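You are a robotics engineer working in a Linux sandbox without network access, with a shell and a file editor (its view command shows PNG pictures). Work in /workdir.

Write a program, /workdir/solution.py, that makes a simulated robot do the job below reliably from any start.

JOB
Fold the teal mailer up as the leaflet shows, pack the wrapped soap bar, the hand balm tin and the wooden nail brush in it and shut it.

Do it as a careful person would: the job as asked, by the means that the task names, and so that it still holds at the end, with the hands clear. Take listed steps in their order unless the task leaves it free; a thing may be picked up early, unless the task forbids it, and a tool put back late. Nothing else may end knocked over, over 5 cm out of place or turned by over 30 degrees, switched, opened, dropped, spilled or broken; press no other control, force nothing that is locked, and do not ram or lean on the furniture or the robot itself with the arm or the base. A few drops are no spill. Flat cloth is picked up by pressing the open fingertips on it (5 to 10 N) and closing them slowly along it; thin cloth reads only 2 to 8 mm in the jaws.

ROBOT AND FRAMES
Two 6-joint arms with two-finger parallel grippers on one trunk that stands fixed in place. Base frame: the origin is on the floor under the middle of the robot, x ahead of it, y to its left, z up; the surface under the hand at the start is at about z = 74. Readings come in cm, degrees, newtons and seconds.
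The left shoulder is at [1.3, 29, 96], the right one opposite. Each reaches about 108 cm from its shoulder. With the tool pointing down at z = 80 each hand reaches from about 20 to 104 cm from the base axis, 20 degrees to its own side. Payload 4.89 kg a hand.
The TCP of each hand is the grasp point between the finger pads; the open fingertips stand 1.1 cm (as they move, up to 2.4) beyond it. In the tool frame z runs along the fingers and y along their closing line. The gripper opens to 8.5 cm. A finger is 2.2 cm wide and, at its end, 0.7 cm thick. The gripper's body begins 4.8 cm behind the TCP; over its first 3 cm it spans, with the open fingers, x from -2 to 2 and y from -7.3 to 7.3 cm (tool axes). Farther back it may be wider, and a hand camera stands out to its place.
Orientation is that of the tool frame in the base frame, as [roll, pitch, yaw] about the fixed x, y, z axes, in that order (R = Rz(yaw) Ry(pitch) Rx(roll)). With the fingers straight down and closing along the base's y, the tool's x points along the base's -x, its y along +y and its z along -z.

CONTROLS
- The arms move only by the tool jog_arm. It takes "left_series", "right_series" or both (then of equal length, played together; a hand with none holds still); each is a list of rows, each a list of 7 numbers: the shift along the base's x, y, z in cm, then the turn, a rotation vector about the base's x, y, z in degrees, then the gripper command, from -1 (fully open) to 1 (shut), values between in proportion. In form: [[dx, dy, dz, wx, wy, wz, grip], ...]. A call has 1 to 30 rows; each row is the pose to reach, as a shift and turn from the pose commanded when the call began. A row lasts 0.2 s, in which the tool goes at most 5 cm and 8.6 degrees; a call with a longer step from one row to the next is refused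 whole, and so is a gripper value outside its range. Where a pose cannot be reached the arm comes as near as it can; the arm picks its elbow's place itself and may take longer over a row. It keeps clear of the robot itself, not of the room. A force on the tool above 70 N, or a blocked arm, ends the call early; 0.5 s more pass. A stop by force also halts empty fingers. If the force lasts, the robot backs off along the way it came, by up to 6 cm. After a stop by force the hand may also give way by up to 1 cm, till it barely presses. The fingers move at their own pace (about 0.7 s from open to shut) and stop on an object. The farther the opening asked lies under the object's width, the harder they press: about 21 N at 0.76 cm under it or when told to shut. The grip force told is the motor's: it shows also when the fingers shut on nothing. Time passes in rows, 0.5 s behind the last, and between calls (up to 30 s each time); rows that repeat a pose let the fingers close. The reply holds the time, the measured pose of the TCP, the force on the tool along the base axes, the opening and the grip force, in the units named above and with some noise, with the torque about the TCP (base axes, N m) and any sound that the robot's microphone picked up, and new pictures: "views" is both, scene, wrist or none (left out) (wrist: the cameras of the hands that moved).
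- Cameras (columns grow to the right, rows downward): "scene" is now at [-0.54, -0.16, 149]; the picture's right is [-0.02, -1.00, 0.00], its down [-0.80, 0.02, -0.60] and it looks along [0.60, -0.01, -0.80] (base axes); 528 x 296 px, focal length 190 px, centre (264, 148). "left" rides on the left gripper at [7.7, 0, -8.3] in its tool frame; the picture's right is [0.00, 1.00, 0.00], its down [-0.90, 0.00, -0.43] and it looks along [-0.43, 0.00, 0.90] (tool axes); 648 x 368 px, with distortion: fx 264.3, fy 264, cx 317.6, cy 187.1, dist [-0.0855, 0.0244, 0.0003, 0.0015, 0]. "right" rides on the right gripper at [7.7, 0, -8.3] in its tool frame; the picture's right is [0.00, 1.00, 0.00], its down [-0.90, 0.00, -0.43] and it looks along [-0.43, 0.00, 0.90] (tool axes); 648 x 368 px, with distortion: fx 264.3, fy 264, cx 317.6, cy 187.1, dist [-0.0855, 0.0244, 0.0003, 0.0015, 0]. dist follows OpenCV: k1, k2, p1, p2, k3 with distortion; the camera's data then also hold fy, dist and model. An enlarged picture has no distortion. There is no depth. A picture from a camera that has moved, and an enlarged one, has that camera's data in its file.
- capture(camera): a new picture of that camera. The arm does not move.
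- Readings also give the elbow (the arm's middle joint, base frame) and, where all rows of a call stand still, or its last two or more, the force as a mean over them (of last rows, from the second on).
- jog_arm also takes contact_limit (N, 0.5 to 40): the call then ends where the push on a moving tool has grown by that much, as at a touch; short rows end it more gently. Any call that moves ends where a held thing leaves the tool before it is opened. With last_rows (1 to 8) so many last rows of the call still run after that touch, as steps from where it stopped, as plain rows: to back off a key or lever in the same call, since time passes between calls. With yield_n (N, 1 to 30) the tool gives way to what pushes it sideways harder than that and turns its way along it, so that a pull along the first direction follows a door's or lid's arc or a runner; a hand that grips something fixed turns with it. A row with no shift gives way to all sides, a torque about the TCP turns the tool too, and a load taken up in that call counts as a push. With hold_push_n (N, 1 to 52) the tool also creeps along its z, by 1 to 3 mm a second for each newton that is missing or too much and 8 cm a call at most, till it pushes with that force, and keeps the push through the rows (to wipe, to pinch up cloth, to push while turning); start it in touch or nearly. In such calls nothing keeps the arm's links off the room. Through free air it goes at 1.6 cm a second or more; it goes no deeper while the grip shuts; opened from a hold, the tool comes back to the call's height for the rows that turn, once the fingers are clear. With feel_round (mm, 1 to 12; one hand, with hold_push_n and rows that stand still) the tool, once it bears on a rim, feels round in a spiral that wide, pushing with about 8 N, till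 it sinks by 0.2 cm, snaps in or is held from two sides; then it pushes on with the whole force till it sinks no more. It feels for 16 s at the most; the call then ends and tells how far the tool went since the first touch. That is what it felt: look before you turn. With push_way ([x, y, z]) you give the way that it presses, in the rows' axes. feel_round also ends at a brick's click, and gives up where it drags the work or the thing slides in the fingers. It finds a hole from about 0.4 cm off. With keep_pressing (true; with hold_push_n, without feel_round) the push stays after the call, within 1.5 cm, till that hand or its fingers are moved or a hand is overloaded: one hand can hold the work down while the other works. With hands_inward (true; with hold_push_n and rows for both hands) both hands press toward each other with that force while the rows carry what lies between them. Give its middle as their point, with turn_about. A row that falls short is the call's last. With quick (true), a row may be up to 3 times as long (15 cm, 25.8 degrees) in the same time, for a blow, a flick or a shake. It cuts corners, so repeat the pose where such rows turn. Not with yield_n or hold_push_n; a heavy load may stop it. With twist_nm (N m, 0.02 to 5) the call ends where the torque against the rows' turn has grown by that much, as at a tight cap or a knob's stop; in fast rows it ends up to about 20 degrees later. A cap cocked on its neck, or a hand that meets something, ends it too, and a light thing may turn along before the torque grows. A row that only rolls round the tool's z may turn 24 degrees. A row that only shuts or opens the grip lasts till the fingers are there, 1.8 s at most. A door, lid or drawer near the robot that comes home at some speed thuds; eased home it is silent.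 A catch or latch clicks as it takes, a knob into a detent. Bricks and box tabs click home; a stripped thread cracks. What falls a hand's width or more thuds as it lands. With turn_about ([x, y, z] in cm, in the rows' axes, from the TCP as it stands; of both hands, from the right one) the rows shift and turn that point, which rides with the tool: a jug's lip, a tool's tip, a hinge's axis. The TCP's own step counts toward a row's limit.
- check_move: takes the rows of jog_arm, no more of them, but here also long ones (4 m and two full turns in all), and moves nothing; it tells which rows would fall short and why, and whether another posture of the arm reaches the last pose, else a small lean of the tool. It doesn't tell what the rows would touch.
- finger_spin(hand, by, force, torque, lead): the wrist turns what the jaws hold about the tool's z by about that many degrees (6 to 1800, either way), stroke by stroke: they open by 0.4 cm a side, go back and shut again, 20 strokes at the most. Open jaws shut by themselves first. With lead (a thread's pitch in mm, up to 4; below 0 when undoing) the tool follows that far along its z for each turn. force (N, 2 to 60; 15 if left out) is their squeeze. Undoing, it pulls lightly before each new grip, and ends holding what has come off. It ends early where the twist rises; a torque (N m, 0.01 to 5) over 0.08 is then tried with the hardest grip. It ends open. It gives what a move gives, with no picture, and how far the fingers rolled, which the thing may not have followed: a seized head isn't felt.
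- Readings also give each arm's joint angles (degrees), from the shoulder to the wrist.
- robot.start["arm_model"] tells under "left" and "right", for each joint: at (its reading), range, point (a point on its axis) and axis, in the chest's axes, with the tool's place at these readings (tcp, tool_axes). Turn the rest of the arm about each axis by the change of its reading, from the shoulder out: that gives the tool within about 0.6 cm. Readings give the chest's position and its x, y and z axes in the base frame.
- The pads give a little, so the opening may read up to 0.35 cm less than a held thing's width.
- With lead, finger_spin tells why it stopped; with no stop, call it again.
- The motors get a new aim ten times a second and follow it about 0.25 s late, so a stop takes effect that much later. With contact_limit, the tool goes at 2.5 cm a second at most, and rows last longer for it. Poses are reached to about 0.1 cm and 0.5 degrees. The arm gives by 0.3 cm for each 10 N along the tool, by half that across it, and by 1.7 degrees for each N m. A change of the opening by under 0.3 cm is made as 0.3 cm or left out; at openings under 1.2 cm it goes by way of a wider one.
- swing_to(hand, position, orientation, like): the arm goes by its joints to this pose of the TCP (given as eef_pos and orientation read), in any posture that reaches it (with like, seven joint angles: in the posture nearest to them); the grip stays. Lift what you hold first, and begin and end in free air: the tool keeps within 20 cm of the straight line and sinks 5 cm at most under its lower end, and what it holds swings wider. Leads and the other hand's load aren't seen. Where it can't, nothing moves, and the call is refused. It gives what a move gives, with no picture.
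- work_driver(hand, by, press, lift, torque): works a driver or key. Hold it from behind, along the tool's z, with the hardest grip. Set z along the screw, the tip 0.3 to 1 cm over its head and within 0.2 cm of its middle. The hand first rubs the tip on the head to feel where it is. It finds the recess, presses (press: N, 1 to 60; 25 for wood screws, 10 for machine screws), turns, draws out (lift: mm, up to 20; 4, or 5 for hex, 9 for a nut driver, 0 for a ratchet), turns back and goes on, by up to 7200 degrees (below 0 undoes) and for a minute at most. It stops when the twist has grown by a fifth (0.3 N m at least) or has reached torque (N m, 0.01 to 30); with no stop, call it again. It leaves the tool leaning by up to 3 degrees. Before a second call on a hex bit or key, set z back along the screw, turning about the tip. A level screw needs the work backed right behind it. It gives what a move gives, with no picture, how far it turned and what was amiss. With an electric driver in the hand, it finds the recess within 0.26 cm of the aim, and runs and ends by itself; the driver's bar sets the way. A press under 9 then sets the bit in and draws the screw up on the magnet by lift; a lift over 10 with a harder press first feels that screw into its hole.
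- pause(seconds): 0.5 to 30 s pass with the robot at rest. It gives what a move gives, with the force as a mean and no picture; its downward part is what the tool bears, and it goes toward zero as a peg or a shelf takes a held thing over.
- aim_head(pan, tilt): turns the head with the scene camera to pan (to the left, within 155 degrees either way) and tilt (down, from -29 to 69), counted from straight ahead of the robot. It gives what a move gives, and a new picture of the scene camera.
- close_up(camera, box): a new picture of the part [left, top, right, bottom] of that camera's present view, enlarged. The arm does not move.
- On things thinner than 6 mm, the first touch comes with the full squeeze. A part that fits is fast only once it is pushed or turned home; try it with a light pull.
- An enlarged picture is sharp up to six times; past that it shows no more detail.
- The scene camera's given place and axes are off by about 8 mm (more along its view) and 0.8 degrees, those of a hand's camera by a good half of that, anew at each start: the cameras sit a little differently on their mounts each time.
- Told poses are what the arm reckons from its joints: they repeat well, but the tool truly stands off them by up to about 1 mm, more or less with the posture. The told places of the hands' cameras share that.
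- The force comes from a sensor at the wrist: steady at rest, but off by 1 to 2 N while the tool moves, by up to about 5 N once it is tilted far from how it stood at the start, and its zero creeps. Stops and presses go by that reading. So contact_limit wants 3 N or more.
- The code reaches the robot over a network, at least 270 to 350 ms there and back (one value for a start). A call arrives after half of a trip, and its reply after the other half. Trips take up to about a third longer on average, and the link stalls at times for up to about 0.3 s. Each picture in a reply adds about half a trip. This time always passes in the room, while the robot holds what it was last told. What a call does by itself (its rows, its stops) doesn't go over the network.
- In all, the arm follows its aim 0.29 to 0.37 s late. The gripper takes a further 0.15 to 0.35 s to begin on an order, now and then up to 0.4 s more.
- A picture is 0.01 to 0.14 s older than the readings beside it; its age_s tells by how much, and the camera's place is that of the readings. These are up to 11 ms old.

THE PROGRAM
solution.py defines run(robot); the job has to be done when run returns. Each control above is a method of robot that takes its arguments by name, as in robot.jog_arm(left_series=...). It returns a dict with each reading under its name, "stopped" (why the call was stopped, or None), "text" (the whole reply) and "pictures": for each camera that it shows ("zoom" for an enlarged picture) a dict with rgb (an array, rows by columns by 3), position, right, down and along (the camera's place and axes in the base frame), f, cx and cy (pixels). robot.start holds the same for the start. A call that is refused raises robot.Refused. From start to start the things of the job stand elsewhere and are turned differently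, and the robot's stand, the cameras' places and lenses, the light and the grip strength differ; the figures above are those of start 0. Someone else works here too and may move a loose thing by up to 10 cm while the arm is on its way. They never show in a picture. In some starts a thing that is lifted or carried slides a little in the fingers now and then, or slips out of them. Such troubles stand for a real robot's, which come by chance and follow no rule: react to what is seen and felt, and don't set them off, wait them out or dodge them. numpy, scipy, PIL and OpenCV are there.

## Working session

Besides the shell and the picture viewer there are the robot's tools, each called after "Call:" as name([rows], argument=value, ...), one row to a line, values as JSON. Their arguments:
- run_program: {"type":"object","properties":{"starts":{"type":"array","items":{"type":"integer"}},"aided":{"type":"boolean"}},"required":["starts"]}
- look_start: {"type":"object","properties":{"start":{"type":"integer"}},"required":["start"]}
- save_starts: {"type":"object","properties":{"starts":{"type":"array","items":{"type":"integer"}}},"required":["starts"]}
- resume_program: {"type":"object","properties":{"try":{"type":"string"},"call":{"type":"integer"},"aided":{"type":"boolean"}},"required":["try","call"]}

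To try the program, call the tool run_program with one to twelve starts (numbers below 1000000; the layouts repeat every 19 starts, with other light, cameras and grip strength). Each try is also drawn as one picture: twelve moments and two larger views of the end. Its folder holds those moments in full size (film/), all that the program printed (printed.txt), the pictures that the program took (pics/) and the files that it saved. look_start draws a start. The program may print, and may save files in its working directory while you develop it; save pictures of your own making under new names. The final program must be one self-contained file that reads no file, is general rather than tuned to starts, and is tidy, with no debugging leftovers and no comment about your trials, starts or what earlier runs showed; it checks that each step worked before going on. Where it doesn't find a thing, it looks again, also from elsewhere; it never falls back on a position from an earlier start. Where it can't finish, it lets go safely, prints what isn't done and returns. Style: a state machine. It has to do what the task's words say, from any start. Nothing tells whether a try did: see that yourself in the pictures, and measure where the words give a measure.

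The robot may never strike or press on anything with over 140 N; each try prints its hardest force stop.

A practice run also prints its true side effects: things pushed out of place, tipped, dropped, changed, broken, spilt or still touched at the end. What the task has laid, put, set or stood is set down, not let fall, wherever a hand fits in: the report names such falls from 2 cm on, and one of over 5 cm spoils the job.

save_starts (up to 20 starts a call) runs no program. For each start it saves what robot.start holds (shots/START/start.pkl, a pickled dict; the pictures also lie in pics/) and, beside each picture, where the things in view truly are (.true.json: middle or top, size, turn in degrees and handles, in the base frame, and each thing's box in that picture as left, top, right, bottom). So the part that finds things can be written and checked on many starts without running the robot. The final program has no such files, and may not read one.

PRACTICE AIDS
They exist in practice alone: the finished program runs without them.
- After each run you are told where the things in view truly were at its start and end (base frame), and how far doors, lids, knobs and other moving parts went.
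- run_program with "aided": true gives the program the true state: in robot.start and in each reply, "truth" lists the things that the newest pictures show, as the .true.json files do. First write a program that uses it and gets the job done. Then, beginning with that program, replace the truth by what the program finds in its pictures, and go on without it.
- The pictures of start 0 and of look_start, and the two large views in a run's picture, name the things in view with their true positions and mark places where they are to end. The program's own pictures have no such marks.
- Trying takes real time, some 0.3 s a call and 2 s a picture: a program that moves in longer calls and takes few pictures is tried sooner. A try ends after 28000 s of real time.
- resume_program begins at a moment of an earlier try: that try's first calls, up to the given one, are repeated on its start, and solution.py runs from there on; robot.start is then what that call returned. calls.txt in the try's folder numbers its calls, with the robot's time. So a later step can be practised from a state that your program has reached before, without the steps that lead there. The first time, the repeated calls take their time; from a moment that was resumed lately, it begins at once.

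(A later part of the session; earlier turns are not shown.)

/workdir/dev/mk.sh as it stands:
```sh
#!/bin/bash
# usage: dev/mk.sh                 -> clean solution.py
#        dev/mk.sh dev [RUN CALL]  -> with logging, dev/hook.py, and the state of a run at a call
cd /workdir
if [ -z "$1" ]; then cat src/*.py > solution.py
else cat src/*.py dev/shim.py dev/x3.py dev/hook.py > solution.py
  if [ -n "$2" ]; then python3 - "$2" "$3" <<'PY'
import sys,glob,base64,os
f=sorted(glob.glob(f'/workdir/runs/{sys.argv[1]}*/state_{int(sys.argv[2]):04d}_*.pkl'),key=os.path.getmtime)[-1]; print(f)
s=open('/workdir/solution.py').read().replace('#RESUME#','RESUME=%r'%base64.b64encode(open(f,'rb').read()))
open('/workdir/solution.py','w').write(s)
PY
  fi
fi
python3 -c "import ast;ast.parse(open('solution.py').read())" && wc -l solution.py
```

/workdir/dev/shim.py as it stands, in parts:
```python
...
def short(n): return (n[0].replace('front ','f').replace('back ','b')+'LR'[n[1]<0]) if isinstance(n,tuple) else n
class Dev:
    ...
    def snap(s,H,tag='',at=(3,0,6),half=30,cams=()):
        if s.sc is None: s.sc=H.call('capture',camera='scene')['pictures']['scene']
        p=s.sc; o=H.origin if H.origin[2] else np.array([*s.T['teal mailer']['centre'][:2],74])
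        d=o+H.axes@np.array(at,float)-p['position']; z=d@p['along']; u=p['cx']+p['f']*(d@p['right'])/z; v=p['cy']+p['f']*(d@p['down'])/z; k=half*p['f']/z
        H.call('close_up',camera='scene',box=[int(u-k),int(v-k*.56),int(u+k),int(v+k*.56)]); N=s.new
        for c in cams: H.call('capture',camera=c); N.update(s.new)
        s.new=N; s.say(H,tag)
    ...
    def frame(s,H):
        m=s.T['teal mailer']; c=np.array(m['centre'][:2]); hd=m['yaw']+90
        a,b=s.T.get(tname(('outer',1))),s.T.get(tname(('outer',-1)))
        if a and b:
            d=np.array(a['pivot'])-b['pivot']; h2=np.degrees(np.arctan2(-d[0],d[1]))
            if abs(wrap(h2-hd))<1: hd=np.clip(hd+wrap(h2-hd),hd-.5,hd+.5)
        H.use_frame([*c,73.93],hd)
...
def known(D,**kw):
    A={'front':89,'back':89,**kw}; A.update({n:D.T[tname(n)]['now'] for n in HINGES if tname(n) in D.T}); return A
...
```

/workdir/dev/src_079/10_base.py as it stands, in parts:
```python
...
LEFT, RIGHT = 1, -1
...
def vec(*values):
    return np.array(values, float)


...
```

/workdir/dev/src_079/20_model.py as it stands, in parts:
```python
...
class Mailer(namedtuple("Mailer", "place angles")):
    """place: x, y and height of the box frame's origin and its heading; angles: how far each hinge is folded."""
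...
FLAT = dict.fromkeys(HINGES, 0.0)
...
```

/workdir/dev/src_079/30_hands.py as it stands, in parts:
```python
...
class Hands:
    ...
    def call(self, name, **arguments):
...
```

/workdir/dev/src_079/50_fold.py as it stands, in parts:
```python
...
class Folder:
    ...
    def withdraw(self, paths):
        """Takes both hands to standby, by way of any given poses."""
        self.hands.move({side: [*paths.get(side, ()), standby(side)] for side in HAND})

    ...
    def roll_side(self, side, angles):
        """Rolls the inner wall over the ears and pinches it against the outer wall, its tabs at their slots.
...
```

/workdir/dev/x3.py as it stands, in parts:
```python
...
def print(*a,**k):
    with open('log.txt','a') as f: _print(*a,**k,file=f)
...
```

View /workdir/runs/079_start122/film.png

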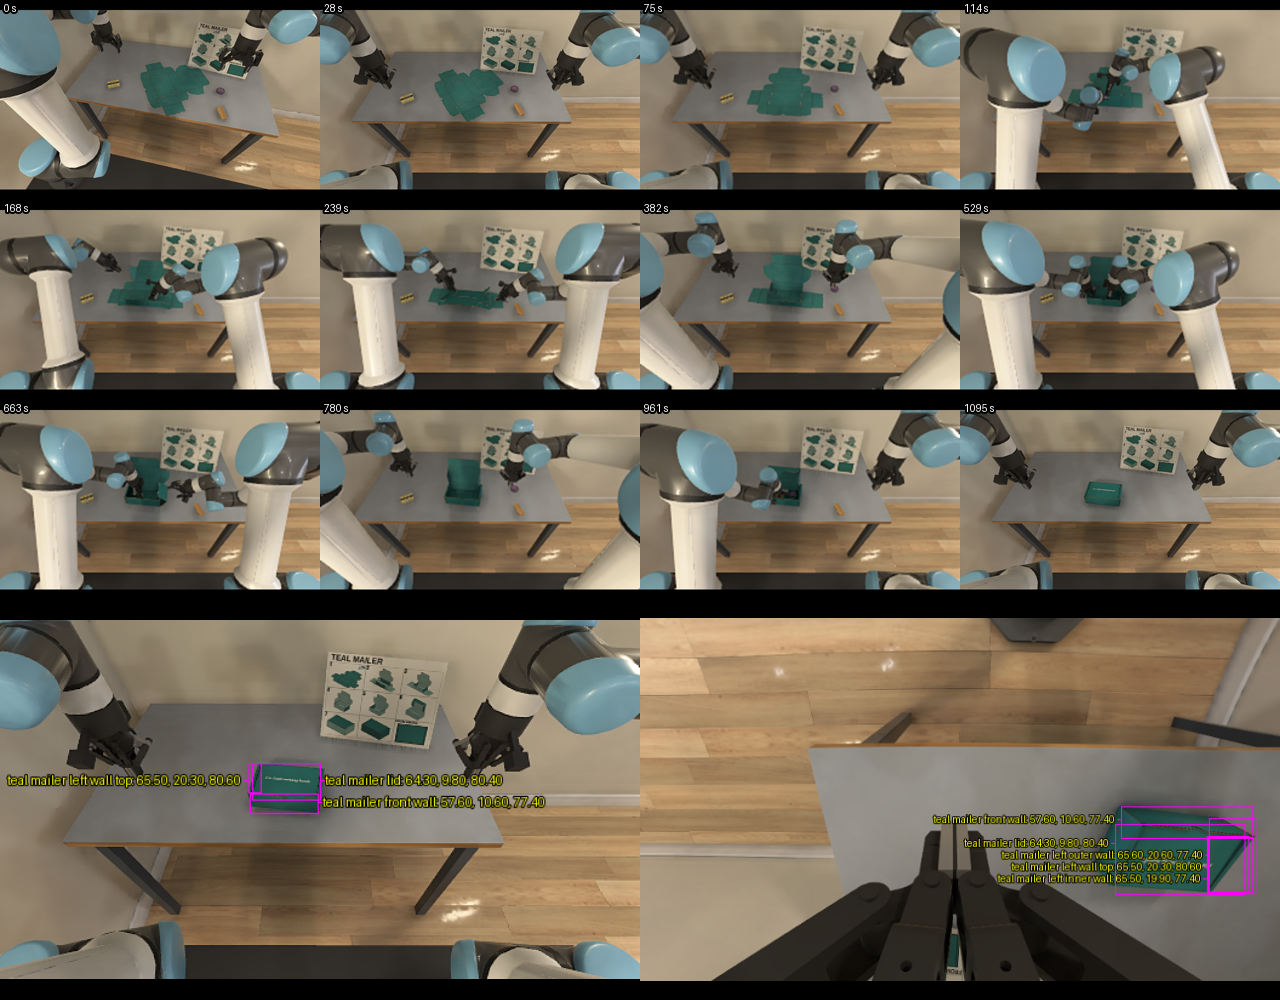

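```bash
cd /workdir
python3 - <<'E'
for s,lo,hi in((122,440,700),(113,640,760)):
    L=[l.split() for l in open(f'/workdir/runs/079_start{s}/calls.txt')]
    print(s,' '.join(f"{l[0]}:{l[3][:3]}@{float(l[1]):.0f}" for l in L if lo<float(l[1])<hi))
E
cat dev/shim.py | head -80; cat dev/hook.py | head -40; sed -n 1,200p src/10_base.py | head -70
```

```text
122 160:jog@442 161:jog@444 162:jog@446 163:jog@448 164:jog@451 165:jog@456 166:jog@460 167:pau@464 168:jog@467 169:jog@469 170:jog@473 171:jog@476 172:cap@477 173:cap@477 174:clo@478 175:jog@482 176:jog@488 177:jog@490 178:jog@493 179:jog@494 180:jog@496 181:jog@499 182:jog@503 183:cap@503 184:cap@504 185:clo@504 186:jog@509 187:jog@513 188:jog@516 189:jog@523 190:jog@524 191:jog@529 192:jog@530 193:jog@533 194:jog@536 195:jog@539 196:jog@541 197:jog@545 198:jog@548 199:cap@548 200:cap@549 201:clo@550 202:jog@554 203:jog@557 204:jog@560 205:jog@562 206:jog@564 207:jog@568 208:cap@568 209:cap@569 210:clo@569 211:jog@573 212:jog@578 213:jog@580 214:jog@587 215:jog@588 216:jog@593 217:jog@595 218:jog@597 219:jog@600 220:jog@602 221:jog@604 222:jog@606 223:jog@610 224:jog@614 225:jog@617 226:jog@621 227:cap@621 228:cap@622 229:clo@622 230:jog@626 231:jog@631 232:jog@634 233:jog@639 234:jog@642 235:jog@646 236:jog@649 237:jog@653 238:cap@653 239:cap@654 240:clo@654 241:jog@659 242:jog@663 243:jog@666 244:jog@673 245:jog@678 246:jog@680 247:jog@684 248:jog@687 249:jog@688 250:jog@692 251:jog@696 252:cap@696 253:cap@697 254:clo@697
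113 228:jog@641 229:jog@645 230:jog@649 231:cap@649 232:cap@650 233:clo@650 234:jog@654 235:jog@657 236:jog@661 237:jog@663 238:jog@666 239:jog@669 240:cap@670 241:cap@670 242:clo@670 243:jog@675 244:jog@679 245:jog@681 246:jog@686 247:pau@691 248:jog@694 249:jog@695 250:jog@699 251:jog@702 252:cap@703 253:cap@703 254:clo@704 255:jog@708 256:jog@712 257:jog@715 258:jog@720 259:pau@724 260:jog@728 261:jog@730 262:jog@733 263:jog@738 264:cap@738 265:cap@739 266:clo@739 267:jog@743 268:jog@748 269:jog@751 270:jog@754 271:jog@757

# ---------------------------------------------------------------- dev shim (truth)
np.set_printoptions(precision=2,suppress=True,linewidth=200)
def tname(n):
    if isinstance(n,tuple): return 'teal mailer '+HAND[n[1]]+' '+{'wing':'lid wing','outer':'outer wall','top':'wall top','inner':'inner wall'}.get(n[0],n[0])
    return 'teal mailer '+{'front':'front wall','back':'back wall','tuck':'tuck flap'}.get(n,n)
def short(n): return (n[0].replace('front ','f').replace('back ','b')+'LR'[n[1]<0]) if isinstance(n,tuple) else n
class Dev:
    def __init__(s,robot):
        s.n=0; s.T={}; s.robot=robot; s.Refused=robot.Refused; s.start=robot.start; s.take(robot.start); s.sc=robot.start.get('pictures',{}).get('scene')
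    def take(s,r):
        s.new={t['name']:t for t in r.get('truth') or []}; s.T.update(s.new); s.r=r
    def __getattr__(s,name):
        def f(**kw):
            s.n+=1; r=getattr(s.robot,name)(**kw); s.take(r)
            for l in r['text'].split('\n'):
                if any(k in l.lower() for k in('click','sound','heard','thud','short')): print('      #',s.n,l[:200])
            if r.get('stopped') and 'contact_limit' not in kw: print('      #',s.n,'STOP',r['stopped'][:60])
            if 'left_eef_pos' in r:
                with open('moves.txt','a') as g: g.write(f"{s.n} {name} t={r['time']:.0f} "+' '.join(k for k in kw if 'series' not in k)+' | '+' | '.join(f"{h[0].upper()}{'*' if h+'_series' in kw else ' '}({' '.join('%.1f'%v for v in r[h+'_eef_pos'])}) F({' '.join('%.0f'%v for v in r.get(h+'_mean force',r[h+'_contact_force']))}) w{r[h+'_width']:.2f}" for h in('left','right'))+f" {(r.get('stopped') or '')[22:50]} {s.changes()}\n")
            return r
        return f
    def changes(s):
        A=s.angles(); old=s.__dict__.setdefault('old2',{}); ch={n:a for n,a in A.items() if abs(a-old.get(n,0))>0.9}; old.update(ch)
        return ' '.join(f'{short(n)}={a:.0f}' for n,a in ch.items())
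    def angles(s): return {n:s.new[tname(n)]['now'] for n in HINGES if tname(n) in s.new}
    def snap(s,H,tag='',at=(3,0,6),half=30,cams=()):
        if s.sc is None: s.sc=H.call('capture',camera='scene')['pictures']['scene']
        p=s.sc; o=H.origin if H.origin[2] else np.array([*s.T['teal mailer']['centre'][:2],74])
        d=o+H.axes@np.array(at,float)-p['position']; z=d@p['along']; u=p['cx']+p['f']*(d@p['right'])/z; v=p['cy']+p['f']*(d@p['down'])/z; k=half*p['f']/z
        H.call('close_up',camera='scene',box=[int(u-k),int(v-k*.56),int(u+k),int(v+k*.56)]); N=s.new
        for c in cams: H.call('capture',camera=c); N.update(s.new)
        s.new=N; s.say(H,tag)
    def say(s,H,tag=''):
        m=s.new.get('teal mailer')
        print(f"[{s.n} t={H.reply.get('time',0):.0f}] {tag}",*['%s(%.1f %.1f %.1f) F(%.0f %.0f %.0f) w%.1f'%('LR'[k<0],*H.measured(k).tip,*H.force(k),H.opening(k)) for k in HAND if H.measured(k).tip[2]<19 or abs(H.measured(k).tip[1])<26],end='' if m else '\n')
        A=s.angles(); old=s.__dict__.setdefault('old',{}); ch={n:a for n,a in A.items() if abs(a-old.get(n,0))>1.2}; old.update(ch)
        if m: print('      ',' '.join(f'{short(n)}={a:.0f}' for n,a in ch.items()),m['centre'],m['yaw'],m['tilt'])
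    def frame(s,H):
        m=s.T['teal mailer']; c=np.array(m['centre'][:2]); hd=m['yaw']+90
        a,b=s.T.get(tname(('outer',1))),s.T.get(tname(('outer',-1)))
        if a and b:
            d=np.array(a['pivot'])-b['pivot']; h2=np.degrees(np.arctan2(-d[0],d[1]))
            if abs(wrap(h2-hd))<1: hd=np.clip(hd+wrap(h2-hd),hd-.5,hd+.5)
        H.use_frame([*c,73.93],hd)
def peek(H,cam,at,half):
    p=H.call('capture',camera=cam)['pictures'][cam]
    d=H.origin+H.axes@np.array(at,float)-p['position']; z=d@p['along']; u=p['cx']+p['f']*(d@p['right'])/z; v=p['cy']+p['f']*(d@p['down'])/z; k=half*p['f']/z
    box=[int(u-k),int(v-k*.56),int(u+k),int(v+k*.56)]
    return lambda: H.call('close_up',camera=cam,box=box)
def known(D,**kw):
    A={'front':89,'back':89,**kw}; A.update({n:D.T[tname(n)]['now'] for n in HINGES if tname(n) in D.T}); return A
import pickle
def lookpose(side): return Pose(vec(0,side*19,33),lean(side*EY,6)@aim(-EZ,side*EY),0.0)
def record(D,H,tag,paths=None):
    r=None
    H.move(paths or {s:[lookpose(s)._replace(wait=1)] for s in HAND})
    V={c:H.call('capture',camera=c)['pictures'][c] for c in('left','right')}
    D.snap(H,tag,at=(5,0,6),half=36); V['zoom']=D.r['pictures']['zoom']
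    pickle.dump((V,dict(D.T)),open(f'obs_{D.n:03d}_{tag}.pkl','wb'))
def until(job,D,state): return True
def hook(job,D,state):
    H=job.hands; rng=np.random.default_rng(int(abs(H.reply['left_eef_pos'][0])*100+abs(H.reply['right_eef_pos'][1])*1000)); LEANED=SLIDING
    job.stand_aside()
    for k in range(84):
        H.call('capture',camera='scene'); m=Mailer(tplace(D.T),FLAT)
        mode=(k//2)%2; _G['SLIDING']=LEANED if mode else UPRIGHT
        h=m.place[3]; goal=Mailer(vec(57+rng.uniform(-2,2),6+rng.uniform(-3,3),73.95,h+np.clip(rng.uniform(-8,8)+(-55 if h>-20 else 15)-h,-55,55)),FLAT)
        out=''
        try: drag(H,way_between(m,goal,np.zeros(3),16))
        except Setback as e:
            out=str(e)[20:75]+' '+' '.join(re.findall(r'stops so far.*',H.reply['text']))+str([m.to_box(H.measured(s).tip) for s in HAND])
            H.settle({s:[moved(H.pose(s),8*EZ,2.0)] for s in HAND})
        print('S',mode,round(h,1),round(goal.place[3],1),out)
    return None
"""Fold a roll-end mailer from its flat blank, pack three things in it and shut it.

Lengths are in cm, angles in degrees, forces in newtons.  The box frame has its
origin on the table under the middle of the base panel, X towards the lid, Y to the left.
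"""
import re
from collections import Counter, namedtuple

import cv2
import numpy as np
from scipy import ndimage
from scipy.spatial.transform import Rotation

EX, EY, EZ = np.eye(3)
LEFT, RIGHT = 1, -1
HAND = {LEFT: "left", RIGHT: "right"}


class Setback(Exception):
    """A step did not go as planned; the hands withdraw and the scene is looked at again."""


class GiveUp(Exception):
    """The job cannot be finished."""


# ---------------------------------------------------------------- geometry

def vec(*values):
    return np.array(values, float)


def unit(v):
    v = np.asarray(v, float)
    return v / np.linalg.norm(v)


def rot(axis, degrees):
    x, y, z = unit(axis)
    k = np.array([[0, -z, y], [z, 0, -x], [-y, x, 0]])
    a = np.radians(degrees)
    return np.eye(3) + np.sin(a) * k + (1 - np.cos(a)) * k @ k


def aim(fingers, camera):
    """Tool orientation with the fingers along one direction and the camera towards another."""
    z = unit(fingers)
    x = unit(np.asarray(camera, float) - z * np.dot(camera, z))
    return np.c_[x, np.cross(z, x), z]


def bearing(degrees):
    return vec(np.cos(np.radians(degrees)), np.sin(np.radians(degrees)), 0)


def lean(towards, degrees):
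    """Rotation that tips the top of an upright thing towards a level direction."""
    return rot(np.cross(EZ, towards), degrees)


def wrap(degrees, period=360.0):
    return (degrees + period / 2) % period - period / 2
```

```bash
cd /workdir && cat dev/x3.py; python3 - <<'E'
from PIL import Image, ImageDraw
import glob,os
fs=sorted(glob.glob('/workdir/runs/079_start122/pics/*.png'))
print([os.path.basename(f) for f in fs if 225<int(os.path.basename(f)[:3])<275])
E
```

```text
# ---------------------------------------------------------------- dev: logging + checkpoints
import zlib, base64, io, time as _time, traceback
RESUME=None
_print=print
def print(*a,**k):
    with open('log.txt','a') as f: _print(*a,**k,file=f)
#RESUME#
_G=globals()
class _P(pickle.Pickler):
    def persistent_id(s,o):
        if isinstance(o,Dev): return ('dev',)
        if isinstance(o,type) and _G.get(o.__name__) is o and o.__module__==Job.__module__: return ('cls',o.__name__)
        if isinstance(o,Item): return ('item',ITEMS.index(o))
class _U(pickle.Unpickler):
    def persistent_load(s,p): return s.D if p[0]=='dev' else ITEMS[p[1]] if p[0]=='item' else _G[p[1]]
def dumps(o):
    f=io.BytesIO(); _P(f).dump(o); return zlib.compress(f.getvalue())
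def loads(b,D=None):
    u=_U(io.BytesIO(zlib.decompress(b))); u.D=D; return u.load()
TN={SOAP:'wrapped soap bar',TIN:'hand balm tin',BRUSH:'wooden nail brush'}
_D=None
_vinit=View.__init__
def _vi(s,camera,picture,error,around):
    _vinit(s,camera,picture,error,around); s.raw=dict(camera=camera,picture=picture,error=np.array(error),around=around,n=_D.n if _D else 0,pose=None)
View.__init__=_vi
_hh=View.hide_hand
def _hh2(s,pose): _hh(s,pose); s.raw['pose']=tuple(pose)
View.hide_hand=_hh2
def unraw(r):
    v=View(r['camera'],r['picture'],r['error'],r['around'])
    if r['pose']: v.hide_hand(Pose(*r['pose']))
    return v
def tplace(T):
    m=T['teal mailer']; return vec(*m['centre'][:2],73.95,wrap(m['yaw']+90))
def cmp_mailer(m,guess=None):
    T=_D.T
    if 'teal mailer' not in T: return f'{m.place} '+' '.join(f'{short(n)}={a:.0f}' for n,a in m.angles.items() if abs(a)>3)
    out=f'{m.place} d={m.place-tplace(T)} '
    for n,a in m.angles.items():
        t=T.get(tname(n),{}).get('now')
        if t is None: out+=f'{short(n)}={a:.0f}? ' if abs(a)>3 else ''
        elif abs(a)>3 or abs(t)>3: out+=f'{short(n)}={a:.0f}' + (f'({t:.0f}{"!" if abs(a-t)>6 else ""}) ' if abs(a-t)>1.5 else ' ')
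    return out
_mm=measure_mailer
def measure_mailer(views,mailer,hinges):
    t=_time.process_time(); r=_mm(views,mailer,hinges)
    if _D:
        open(f'obs_{_D.n:04d}.pkl','wb').write(dumps(dict(views=[v.raw for v in views],guess=mailer,hinges=hinges,T=dict(_D.T),got=r)))
        print(f'    see {_time.process_time()-t:.1f}s',cmp_mailer(r) if r else None)
    return r
_fi=find_item
def find_item(view,item,grid,allowed,slack):
    r=_fi(view,item,grid,allowed,slack)
    if _D and slack<2:
        open(f'item_{_D.n:04d}_{item.name[:4]}.pkl','wb').write(dumps(dict(view=view.raw,item=item,corner=grid[0,0],allowed=allowed,slack=slack,T=dict(_D.T))))
        t=_D.T.get(TN[item])
        print('    item',item.name,r and f'{r.point[:2]} {r.heading:.0f}',t and f"true {t['centre']} {t['yaw']}")
    return r
def run(robot):
    global _D
    D=_D=Dev(robot)
    if RESUME:
        job,name,D.n,T=loads(base64.b64decode(RESUME),D); D.T={**T,**D.T}
        job.hands.reply=robot.start if 'left_eef_pos' in robot.start else job.hands.reply
        fresh=Job(type('R',(),dict(start={'arm_model':{HAND[k]:{'point':[[6,42*k,0]]} for k in HAND},**job.hands.reply})))
        for a,b in((job,fresh),(job.hands,fresh.hands),(job.folder,fresh.folder),(job.packer,fresh.packer),(job.eyes,fresh.eyes)):
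            for k,v in b.__dict__.items(): a.__dict__.setdefault(k,v)
        state=getattr(job,name)
    else:
        job=Job(D); state=job.survey
    if 'hook' in _G: state=hook(job,D,state)
    while state:
        job.hands.reply={k:v for k,v in job.hands.reply.items() if k!='pictures'}
        if job.eyes.head is not None: job.eyes.head.raw=None
        open(f'state_{D.n:04d}_{state.__name__}.pkl','wb').write(dumps((job,state.__name__,D.n,D.T)))
        if state.__name__ not in('inspect','fold'): print(f"[{D.n} t={job.hands.reply['time']:.0f}] {state.__name__}")
        elif state.__name__=='fold': print(f"[{D.n} t={job.hands.reply['time']:.0f}]",end=' ')
        if 'until' in _G and until(job,D,state): return
        was=state.__name__
        try: state=state()
        except Setback as e: print(f'setback at {D.n}:',e); state=job.recover
        except GiveUp as e: job.stop(e); return
        if was=='calibrate': print('   ',cmp_mailer(job.mailer),*job.eyes.errors.values())
        if was=='survey' and job.mailer: print('   ',cmp_mailer(job.mailer),job.table and (job.table.front,job.table.left),*[f"{i.name[:4]}{s.point[:2]-(D.T[TN[i]]['centre'][:2] if TN[i] in D.T else 0)}" for i,s in job.spots.items()])
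['226_zoom.png', '241_left.png', '242_right.png', '243_zoom.png', '251_left.png', '252_right.png', '253_zoom.png', '271_left.png', '272_right.png', '273_zoom.png']
```

```bash
cd /workdir && cat > dev/hook.py <<'E'
def until(job,D,state): return True
def hook(job,D,state):
    H=job.hands; job.height=73.95
    for c in ('scene','left','right'): H.call('capture',camera=c)
    D.frame(H); job.mailer=Mailer(vec(*H.origin,np.degrees(np.arctan2(H.axes[1,0],H.axes[0,0]))),FLAT)
    A={**FLAT,**known(D)}; print(job.mailer.place,' '.join(f'{short(n)}={a:.0f}' for n,a in A.items()))
    job.folder.withdraw({})
    move=H.move
    def slow(paths,**o):
        if list(paths)!=[RIGHT] or o: return move(paths,**o)
        for p in paths[RIGHT]:
            move({RIGHT:[p]}); D.snap(H,'step',at=(0,-4,5),half=18)
    H.move=slow
    try: job.folder.roll_side(RIGHT,A)
    except Setback as e: print('setback',e); D.snap(H,'after',at=(0,-4,5),half=18)
    return None
E
dev/mk.sh dev; python3 - <<'E'
from PIL import Image
p='/workdir/runs/079_start122/pics/'
a=[Image.open(p+f).convert('RGB') for f in('242_right.png','243_zoom.png','252_right.png','253_zoom.png')]
print([i.size for i in a])
o=Image.new('RGB',(1296,736))
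for k,i in enumerate(a): o.paste(i.resize((648,368)),((k%2)*648,(k//2)*368))
o.save('/workdir/dev/q.png')
E
```

```text
1970 solution.py
[(648, 368), (528, 296), (648, 368), (528, 296)]
```

View /workdir/dev/q.png

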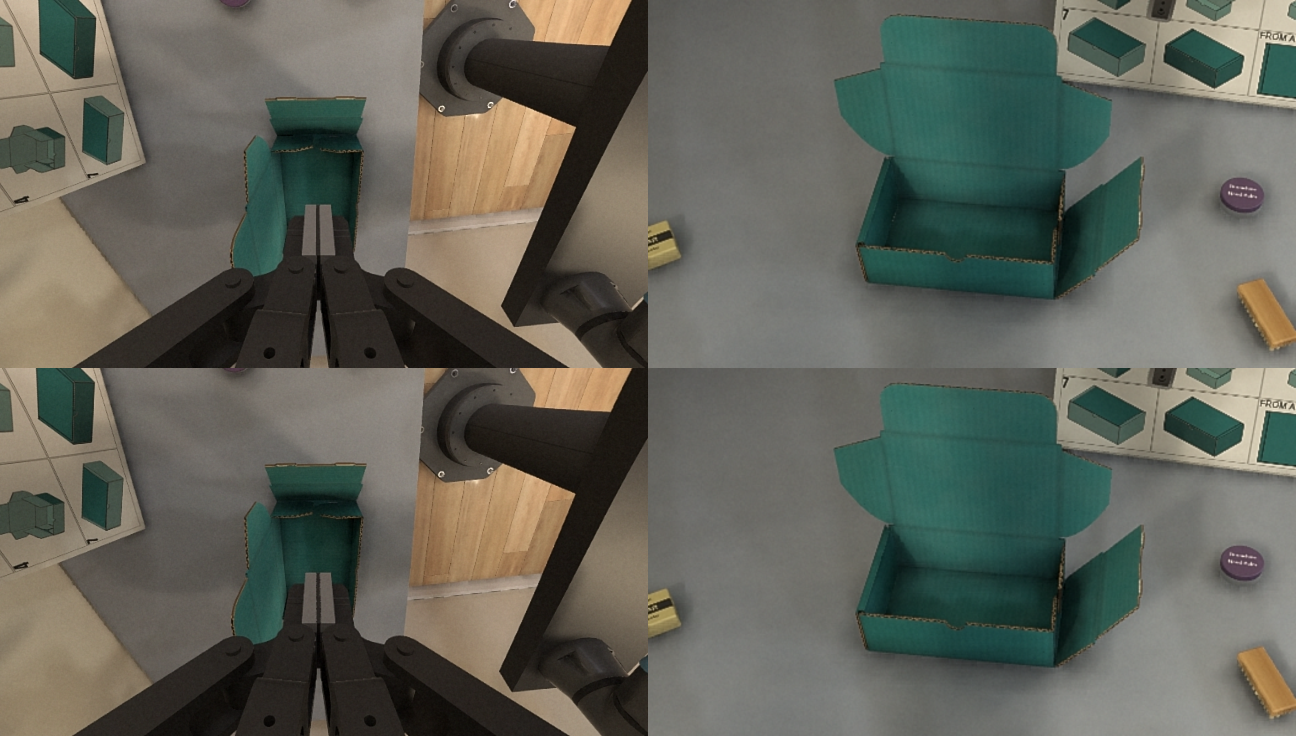

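Call:
resume_program(try="079_start122", call=229, aided=true)

```text
start 122: the program ran to its end; ended at 682 s after 43 calls; force stops 0; side effects: none; picture: runs/080_start122/film.png
truly, at the start (base frame, cm): teal mailer middle [68.9, 13.9, 74.1], turned -150.0 degrees; wrapped soap bar middle [61.9, 46.9, 75.0], turned -61.0 degrees; teal mailer inside top [69.2, 13.6, 74.3], turned -150.0 degrees; hand balm tin middle [70.8, -24.3, 74.9], turned -100.0 degrees; wooden nail brush middle [53.2, -24.5, 75.0], turned -161.0 degrees; teal mailer front wall middle [64.0, 22.4, 74.1], turned to 0.0 degrees (shut 90.0, open 0.0); teal mailer left front ear middle [75.7, 29.1, 74.1], turned to -0.0 degrees (shut 90.0, open 0.0); teal mailer right lid wing middle [68.4, -9.3, 74.1], turned to 0.0 degrees (shut 90.0, open 0.0); teal mailer right back ear middle [62.2, -1.3, 74.1], turned to 0.0 degrees (shut 90.0, open 0.0); teal mailer right front ear middle [52.4, 15.6, 74.1], turned to -0.0 degrees (shut 90.0, open 0.0); teal mailer right inner wall middle [50.6, 3.2, 74.1], turned to 0.0 degrees (shut 90.0, open 0.0); teal mailer left outer wall middle [81.1, 21.0, 74.1], turned to 0.0 degrees (shut 90.0, open 0.0); teal mailer right wall top middle [53.7, 5.0, 74.1], turned to 0.0 degrees (shut 90.0, open 0.0); teal mailer left wall top middle [84.2, 22.8, 74.1], turned to 0.0 degrees (shut 90.0, open 0.0); teal mailer right outer wall middle [56.8, 6.8, 74.1], turned to 0.0 degrees (shut 90.0, open 0.0); teal mailer left inner wall middle [87.3, 24.6, 74.1], turned to 0.0 degrees (shut 90.0, open 0.0)
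truly, at the end (base frame, cm): teal mailer middle [63.8, 8.8, 74.1], turned -96.0 degrees; wrapped soap bar middle [61.9, 46.9, 75.0], turned -61.0 degrees; teal mailer inside top [64.2, 8.8, 74.3], turned -96.0 degrees; hand balm tin middle [70.8, -24.3, 74.9], turned -100.0 degrees; wooden nail brush middle [53.2, -24.5, 75.0], turned -161.0 degrees; teal mailer left lid wing middle [72.3, 20.1, 87.3], turned to 0.1 degrees (shut 90.0, open 0.0); teal mailer right lid wing middle [69.8, -4.0, 87.3], turned to -0.4 degrees (shut 90.0, open 0.0); teal mailer left wall top middle [65.0, 19.3, 80.6], turned to 92.9 degrees (shut 90.0, open 0.0); teal mailer right wall top middle [62.7, -1.6, 80.7], turned to 79.7 degrees (shut 90.0, open 0.0); teal mailer right front ear middle [59.0, -1.2, 77.4], turned to 89.6 degrees (shut 90.0, open 0.0); teal mailer left outer wall middle [65.0, 19.6, 77.4], turned to 89.6 degrees (shut 90.0, open 0.0); teal mailer right outer wall middle [62.7, -2.0, 77.4], turned to 89.6 degrees (shut 90.0, open 0.0); teal mailer right inner wall middle [62.7, -1.3, 77.6], turned to 99.5 degrees (shut 90.0, open 0.0); teal mailer left inner wall middle [64.9, 18.9, 77.4], turned to 86.5 degrees (shut 90.0, open 0.0); teal mailer left back ear middle [68.7, 18.9, 77.4], turned to 89.6 degrees (shut 90.0, open 0.0); teal mailer tuck flap middle [71.6, 8.0, 96.5], turned to -0.8 degrees (shut 90.0, open 0.0)
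truly, parts that move: teal mailer front wall turns from 90 (shut) to 0 (open) degrees: 0 at the start, 0 to 147.8 on the way, 87.8 at the end; teal mailer left front ear turns from 90 (shut) to 0 (open) degrees: -0 at the start, -30.6 to 156.4 on the way, 89.6 at the end; teal mailer right lid wing turns from 90 (shut) to 0 (open) degrees: 0 at the start, -0.5 to 0.1 on the way, -0.4 at the end; teal mailer right back ear turns from 90 (shut) to 0 (open) degrees: 0 at the start, -43.4 to 154.5 on the way, 88.8 at the end; teal mailer right front ear turns from 90 (shut) to 0 (open) degrees: -0 at the start, -30.6 to 159.7 on the way, 89.6 at the end; teal mailer right inner wall turns from 90 (shut) to 0 (open) degrees: 0 at the start, 0 to 109 on the way, 99.5 at the end; teal mailer left outer wall turns from 90 (shut) to 0 (open) degrees: 0 at the start, 0 to 93.5 on the way, 89.6 at the end; teal mailer right wall top turns from 90 (shut) to 0 (open) degrees: 0 at the start, -0.3 to 99.5 on the way, 79.7 at the end
```

```bash
cd /workdir && cp dev/solution_079.py solution.py; cat runs/080_start122/log.txt | cut -c1-220; cut -c1-200 runs/080_start122/moves.txt | head -40; ls runs/080_start122/pics | grep png | tr '\n' ' '
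```

```text
[63.7   8.8  73.93 -6.37] front=89 back=89 lid=-1 tuck=-1 fearL=0 bearL=0 wingL=0 outerL=90 topL=93 innerL=86 fearR=89 bearR=89 wingR=-0 outerR=52 topR=58 innerR=38
[9 t=637] step L(-0.3 1.8 0.6) F(-5 1 25) w0.0 R(-0.6 -11.3 5.4) F(-1 -0 -1) w8.4       front=88 back=88 bearL=90 outerL=90 topL=93 innerL=86 fearR=89 outerR=60 topR=62 innerR=39 [63.7, 8.8, 74.1] -96.0 0
[11 t=640] step L(-0.3 1.8 0.6) F(-5 1 24) w0.0 R(-0.5 -10.7 6.0) F(-2 -0 -2) w8.4       outerR=52 topR=58 [63.7, 8.8, 74.1] -96.0 0
[13 t=641] step L(-0.3 1.8 0.6) F(-5 0 24) w0.0 R(-0.6 -9.6 6.8) F(-1 -1 -2) w8.4       outerR=68 [63.7, 8.8, 74.1] -96.0 0
[15 t=643] step L(-0.3 1.8 0.6) F(-5 0 25) w0.0 R(-0.6 -8.3 7.1) F(-1 -2 -3) w8.4       outerR=88 [63.7, 8.8, 74.1] -96.0 0
[17 t=645] step L(-0.2 1.9 0.6) F(-2 4 24) w0.0 R(-0.6 -9.6 5.8) F(-2 -1 -1) w4.3       fearR=90 outerR=86 [63.8, 9.0, 74.1] -96.0 0
[19 t=648] step L(-0.2 1.9 0.6) F(-3 4 24) w0.0 R(-0.5 -9.0 4.8) F(-2 -2 0) w5.0       topR=68 innerR=41 [63.8, 9.0, 74.1] -96.0 0
[21 t=651] step L(-0.2 1.9 0.6) F(-2 3 24) w0.0 R(-0.5 -8.7 3.8) F(0 -1 -1) w5.0       topR=78 innerR=46 [63.8, 9.0, 74.1] -96.0 0
[23 t=653] step L(-0.2 1.9 0.6) F(-2 3 24) w0.0 R(-0.5 -8.8 2.9) F(-0 0 0) w4.5       topR=83 innerR=55 [63.8, 9.0, 74.1] -96.0 0
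[25 t=656] step L(-0.2 1.9 0.6) F(-2 3 24) w0.0 R(-0.5 -9.2 1.9) F(-0 2 -0) w3.8       outerR=89 topR=92 innerR=60 [63.8, 9.0, 74.1] -96.0 0
[27 t=658] step L(-0.2 1.9 0.6) F(-2 3 24) w0.0 R(-0.5 -9.5 1.4) F(-0 2 -0) w3.0       topR=98 innerR=63 [63.8, 9.0, 74.1] -96.0 0
[29 t=661] step L(-0.2 1.8 0.6) F(-2 2 23) w0.0 R(-0.5 -9.7 1.5) F(-0 6 -0) w2.3       topR=87 innerR=79 [63.8, 8.9, 74.1] -96.0 0
[31 t=663] step L(-0.2 1.8 0.6) F(-2 2 23) w0.0 R(-0.5 -10.3 1.6) F(-1 7 -1) w1.2       topR=70 innerR=107 [63.9, 8.8, 74.1] -96.0 0
[33 t=666] step L(-0.2 1.8 0.6) F(-2 2 23) w0.0 R(-0.5 -10.5 1.6) F(0 1 -1) w0.9       outerR=90 topR=71 innerR=109 [63.9, 8.8, 74.1] -96.0 0
[35 t=668] step L(-0.2 1.8 0.6) F(-2 2 23) w0.0 R(-0.5 -10.5 1.6) F(-0 1 -0) w1.1       topR=78 innerR=102 [63.9, 8.8, 74.1] -96.0 0
[37 t=671] step L(-0.2 1.8 0.6) F(-2 2 23) w0.0 R(-0.5 -10.5 1.0) F(-0 1 -0) w1.1       topR=80 innerR=100 [63.9, 8.8, 74.1] -96.0 0
[39 t=674] step L(-0.2 1.8 0.6) F(-2 2 23) w0.0 R(-0.5 -10.5 1.6) F(-0 1 -0) w6.0        [63.9, 8.8, 74.1] -96.0 0
[41 t=676] step L(-0.2 1.8 0.6) F(-2 2 23) w0.0 R(-0.5 -10.5 10.6) F(-0 1 -1) w6.0        [63.9, 8.8, 74.1] -96.0 0
4 jog_arm t=627  | L*(60.7 36.3 96.4) F(1 0 1) w0.00 | R*(54.7 -17.4 96.3) F(0 0 -0) w0.00  bearL=90 outerL=90 topL=93 innerL=86 fearR=89 outerR=52 topR=58 innerR=38
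5 jog_arm t=631  | L*(63.6 11.2 77.2) F(2 0 1) w0.00 | R*(60.8 -10.2 82.0) F(-1 0 -1) w8.36  front=88 back=88
6 jog_arm t=634 hold_push_n keep_pressing push_way | L*(63.6 11.2 76.8) F(-3 1 20) w0.00 | R (60.8 -10.2 82.0) F(-1 0 -1) w8.36  
7 jog_arm t=637  | L (63.6 11.2 76.8) F(-5 1 25) w0.00 | R*(61.6 -3.2 80.1) F(-1 -0 -1) w8.36  outerR=60 topR=62
10 jog_arm t=640  | L (63.6 11.2 76.8) F(-5 1 24) w0.00 | R*(61.7 -2.6 80.7) F(-2 0 -2) w8.36  outerR=52 topR=58
12 jog_arm t=641  | L (63.6 11.2 76.8) F(-5 1 24) w0.00 | R*(61.7 -1.5 81.5) F(-1 -1 -2) w8.36  outerR=68
14 jog_arm t=643  | L (63.6 11.2 76.8) F(-5 1 25) w0.00 | R*(61.9 -0.2 81.8) F(-2 -2 -3) w8.36  outerR=88
16 jog_arm t=645  | L (63.7 11.3 76.9) F(-2 4 24) w0.00 | R*(61.5 -2.2 81.3) F(-2 -1 -1) w4.32  fearR=90 outerR=86
18 jog_arm t=648  | L (63.7 11.3 76.9) F(-2 4 24) w0.00 | R*(61.7 -1.3 80.5) F(-2 -2 0) w4.96  outerR=86 topR=68 innerR=41
20 jog_arm t=651  | L (63.7 11.3 76.9) F(-2 4 24) w0.00 | R*(61.8 -0.5 79.7) F(0 -1 -1) w4.96  topR=78 innerR=46
22 jog_arm t=653  | L (63.7 11.3 76.9) F(-2 3 24) w0.00 | R*(61.8 -0.2 78.9) F(-0 0 0) w4.52  fearR=89 outerR=87 topR=83 innerR=55
24 jog_arm t=656  | L (63.7 11.3 76.9) F(-2 4 24) w0.00 | R*(61.8 -0.3 78.1) F(-0 2 -0) w3.76  outerR=89 topR=92 innerR=60
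26 jog_arm t=658  | L (63.7 11.3 76.9) F(-2 4 24) w0.00 | R*(61.7 -0.6 77.7) F(-0 2 -0) w2.96  topR=98 innerR=63
28 jog_arm t=661  | L (63.7 11.3 76.9) F(-2 3 23) w0.00 | R*(61.7 -0.8 77.8) F(0 6 -0) w2.32  topR=87 innerR=79
30 jog_arm t=663  | L (63.7 11.2 76.8) F(-2 2 23) w0.00 | R*(61.6 -1.4 77.9) F(0 7 -1) w1.24  outerR=90 topR=70 innerR=107
32 jog_arm t=666  | L (63.7 11.2 76.8) F(-2 2 23) w0.00 | R*(61.6 -1.5 77.9) F(0 1 -1) w0.92  topR=71 innerR=109
34 jog_arm t=668  | L (63.7 11.2 76.8) F(-2 2 23) w0.00 | R*(61.6 -1.5 78.0) F(0 1 -0) w1.12  topR=78 innerR=102
36 jog_arm t=671  | L (63.7 11.2 76.8) F(-2 2 23) w0.00 | R*(61.6 -1.5 77.3) F(-0 1 -0) w1.12  topR=80 innerR=100
38 jog_arm t=674  | L (63.7 11.2 76.8) F(-2 2 23) w0.00 | R*(61.7 -1.5 77.4) F(-0 1 -0) w6.04  
40 jog_arm t=676  | L (63.7 11.2 76.8) F(-2 2 23) w0.00 | R*(61.7 -1.6 86.4) F(0 1 -1) w6.04  
42 jog_arm t=678  | L*(63.6 11.2 78.3) F(1 0 0) w0.00 | R (61.7 -1.6 86.3) F(0 1 -1) w6.04  
43 jog_arm t=682  | L*(60.7 36.3 96.4) F(0 -0 1) w0.00 | R*(54.8 -17.4 96.4) F(-1 1 -0) w0.00  
276_zoom.png 277_scene.png 278_left.png 279_right.png 284_scene.png 285_zoom.png 287_zoom.png 289_zoom.png 291_zoom.png 293_zoom.png 295_zoom.png 297_zoom.png 299_zoom.png 301_zoom.png 303_zoom.png 305_zoom.png 307_zoom.png 309_zoom.png 311_zoom.png 314_zoom.png 316_zoom.png 318_zoom.png 
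```

```bash
cd /workdir && cat > dev/hook.py <<'E'
def until(job,D,state): return True
def hook(job,D,state):
    H=job.hands; job.height=73.95
    print(H.reply['text'])
    for c in ('scene','left','right'): H.call('capture',camera=c)
    D.frame(H); D.snap(H,'at stop',at=(0,-3,5),half=18,cams=('left','right'))
    return None
E
dev/mk.sh dev
```

```text
1961 solution.py
```

Call:
resume_program(try="079_start122", call=233, aided=true)

```text
start 122: the program ran to its end; ended at 642 s after 7 calls; force stops 1, the hardest at 70 N; side effects: gift box is still touched; gift box right side is still touched; picture: runs/081_start122/film.png
truly, at the start (base frame, cm): teal mailer middle [68.9, 13.9, 74.1], turned -150.0 degrees; wrapped soap bar middle [61.9, 46.9, 75.0], turned -61.0 degrees; teal mailer inside top [69.2, 13.6, 74.3], turned -150.0 degrees; hand balm tin middle [70.8, -24.3, 74.9], turned -100.0 degrees; wooden nail brush middle [53.2, -24.5, 75.0], turned -161.0 degrees; teal mailer front wall middle [64.0, 22.4, 74.1], turned to 0.0 degrees (shut 90.0, open 0.0); teal mailer left front ear middle [75.7, 29.1, 74.1], turned to -0.0 degrees (shut 90.0, open 0.0); teal mailer right lid wing middle [68.4, -9.3, 74.1], turned to 0.0 degrees (shut 90.0, open 0.0); teal mailer right back ear middle [62.2, -1.3, 74.1], turned to 0.0 degrees (shut 90.0, open 0.0); teal mailer right front ear middle [52.4, 15.6, 74.1], turned to -0.0 degrees (shut 90.0, open 0.0); teal mailer right inner wall middle [50.6, 3.2, 74.1], turned to 0.0 degrees (shut 90.0, open 0.0); teal mailer left outer wall middle [81.1, 21.0, 74.1], turned to 0.0 degrees (shut 90.0, open 0.0); teal mailer right wall top middle [53.7, 5.0, 74.1], turned to 0.0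 degrees (shut 90.0, open 0.0); teal mailer left wall top middle [84.2, 22.8, 74.1], turned to 0.0 degrees (shut 90.0, open 0.0); teal mailer right outer wall middle [56.8, 6.8, 74.1], turned to 0.0 degrees (shut 90.0, open 0.0); teal mailer left inner wall middle [87.3, 24.6, 74.1], turned to 0.0 degrees (shut 90.0, open 0.0)
truly, at the end (base frame, cm): teal mailer middle [64.0, 9.6, 74.1], turned -97.0 degrees; wrapped soap bar middle [61.9, 46.9, 75.0], turned -61.0 degrees; teal mailer inside top [64.4, 9.6, 74.3], turned -97.0 degrees; wooden nail brush middle [53.2, -24.5, 75.0], turned -161.0 degrees; teal mailer right wall top middle [62.7, -1.5, 80.8], turned to 57.5 degrees (shut 90.0, open 0.0); teal mailer right inner wall middle [63.1, 1.9, 81.1], turned to 37.8 degrees (shut 90.0, open 0.0); teal mailer right outer wall middle [62.7, -1.5, 77.4], turned to 83.8 degrees (shut 90.0, open 0.0); teal mailer right front ear middle [59.1, -0.3, 77.4], turned to 90.3 degrees (shut 90.0, open 0.0); teal mailer right back ear middle [66.6, -1.3, 77.4], turned to 89.3 degrees (shut 90.0, open 0.0); teal mailer front wall middle [57.3, 10.4, 77.4], turned to 88.0 degrees (shut 90.0, open 0.0); teal mailer back wall middle [70.8, 8.8, 77.4], turned to 88.0 degrees (shut 90.0, open 0.0); teal mailer left inner wall middle [65.2, 19.7, 77.4], turned to 86.4 degrees (shut 90.0, open 0.0); teal mailer left outer wall middle [65.3, 20.4, 77.4], turned to 89.6 degrees (shut 90.0, open 0.0); teal mailer left wall top middle [65.3, 20.1, 80.6], turned to 92.9 degrees (shut 90.0, open 0.0); teal mailer right lid wing middle [69.8, -3.3, 87.3], turned to -0.5 degrees (shut 90.0, open 0.0); teal mailer lid middle [71.2, 8.8, 87.1], turned to -0.7 degrees (shut 90.0, open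 0.0)
truly, parts that move: teal mailer front wall turns from 90 (shut) to 0 (open) degrees: 0 at the start, 0 to 88 on the way, 88 at the end; teal mailer left front ear turns from 90 (shut) to 0 (open) degrees: -0 at the start, -0 to -0 on the way, -0 at the end; teal mailer right lid wing turns from 90 (shut) to 0 (open) degrees: 0 at the start, -0.5 to 0 on the way, -0.5 at the end; teal mailer right back ear turns from 90 (shut) to 0 (open) degrees: 0 at the start, 0 to 89.3 on the way, 89.3 at the end; teal mailer right front ear turns from 90 (shut) to 0 (open) degrees: -0 at the start, -0 to 90.3 on the way, 90.3 at the end; teal mailer right inner wall turns from 90 (shut) to 0 (open) degrees: 0 at the start, 0 to 38 on the way, 37.8 at the end; teal mailer left outer wall turns from 90 (shut) to 0 (open) degrees: 0 at the start, 0 to 89.6 on the way, 89.6 at the end; teal mailer right wall top turns from 90 (shut) to 0 (open) degrees: 0 at the start, 0 to 57.7 on the way, 57.5 at the end
```

```bash
cd /workdir && cp dev/solution_079.py solution.py; d=$(ls -d runs/*_start122 | tail -1); echo $d; cut -c1-400 $d/log.txt; ls $d/pics | grep png; python3 - <<E
from PIL import Image
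import glob
fs=sorted(glob.glob('$d/pics/*.png'))[-3:]
o=Image.new('RGB',(1296,736))
for k,f in enumerate(fs): o.paste(Image.open(f).convert('RGB').resize((648,368)),((k%2)*648,(k//2)*368))
o.save('/workdir/dev/q.png')
E
```

```text
runs/081_start122
time: 638.6
left_eef_pos: [63.87, 11.77, 76.88]
left_orientation: [179.6, 14.3, 83.5]
left_contact_force: [0.3, 1.0, 4.7]
left_torque: [0.01, 0.17, -0.02]
left_width: 0.0
left_grasp_force: 24.7
left_joint angles: [10.3, 37.7, 0.0, 101.2, 140.3, 75.8, -85.9]
left_elbow: [31.4, 36.6, 129.59]
right_eef_pos: [61.61, -1.67, 81.45]
right_orientation: [133.6, 7.1, 166.2]
right_contact_force: [-1.8, -0.9, -1.8]
right_torque: [0.03, -0.17, -0.21]
right_width: 4.28
right_grasp_force: 1.1
right_joint angles: [11.5, 40.3, 0.0, 114.0, 183.7, 51.8, 32.7]
right_elbow: [32.82, -35.82, 128.41]
right joints allow a turn about the tool's z of: [140.0, -200.0]
chest position: [0.0, -0.01, 96.01]
chest axes: [[1.0, 0.0, 0.0001], [0.0, 1.0, 0.0], [-0.0001, 0.0, 1.0]]
head pan, tilt: [-0.1, 50.0]
stops so far: 1, the hardest at 70 N
stopped in row 21 (left hand): the force on the tool passed its limit at 70 N (the readings are from after the stop); the commanded pose is now the measured one
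[7 t=639] at stop L(-0.4 1.5 0.6) F(0 1 5) w0.0 R(-0.7 -9.9 6.0) F(-2 -1 -2) w4.3       front=88 back=88 outerL=90 topL=93 innerL=86 fearR=90 bearR=89 outerR=84 topR=58 innerR=38 [64.0, 9.6, 74.1] -97.0 0
282_scene.png
283_left.png
284_right.png
285_scene.png
286_zoom.png
287_left.png
288_right.png
```

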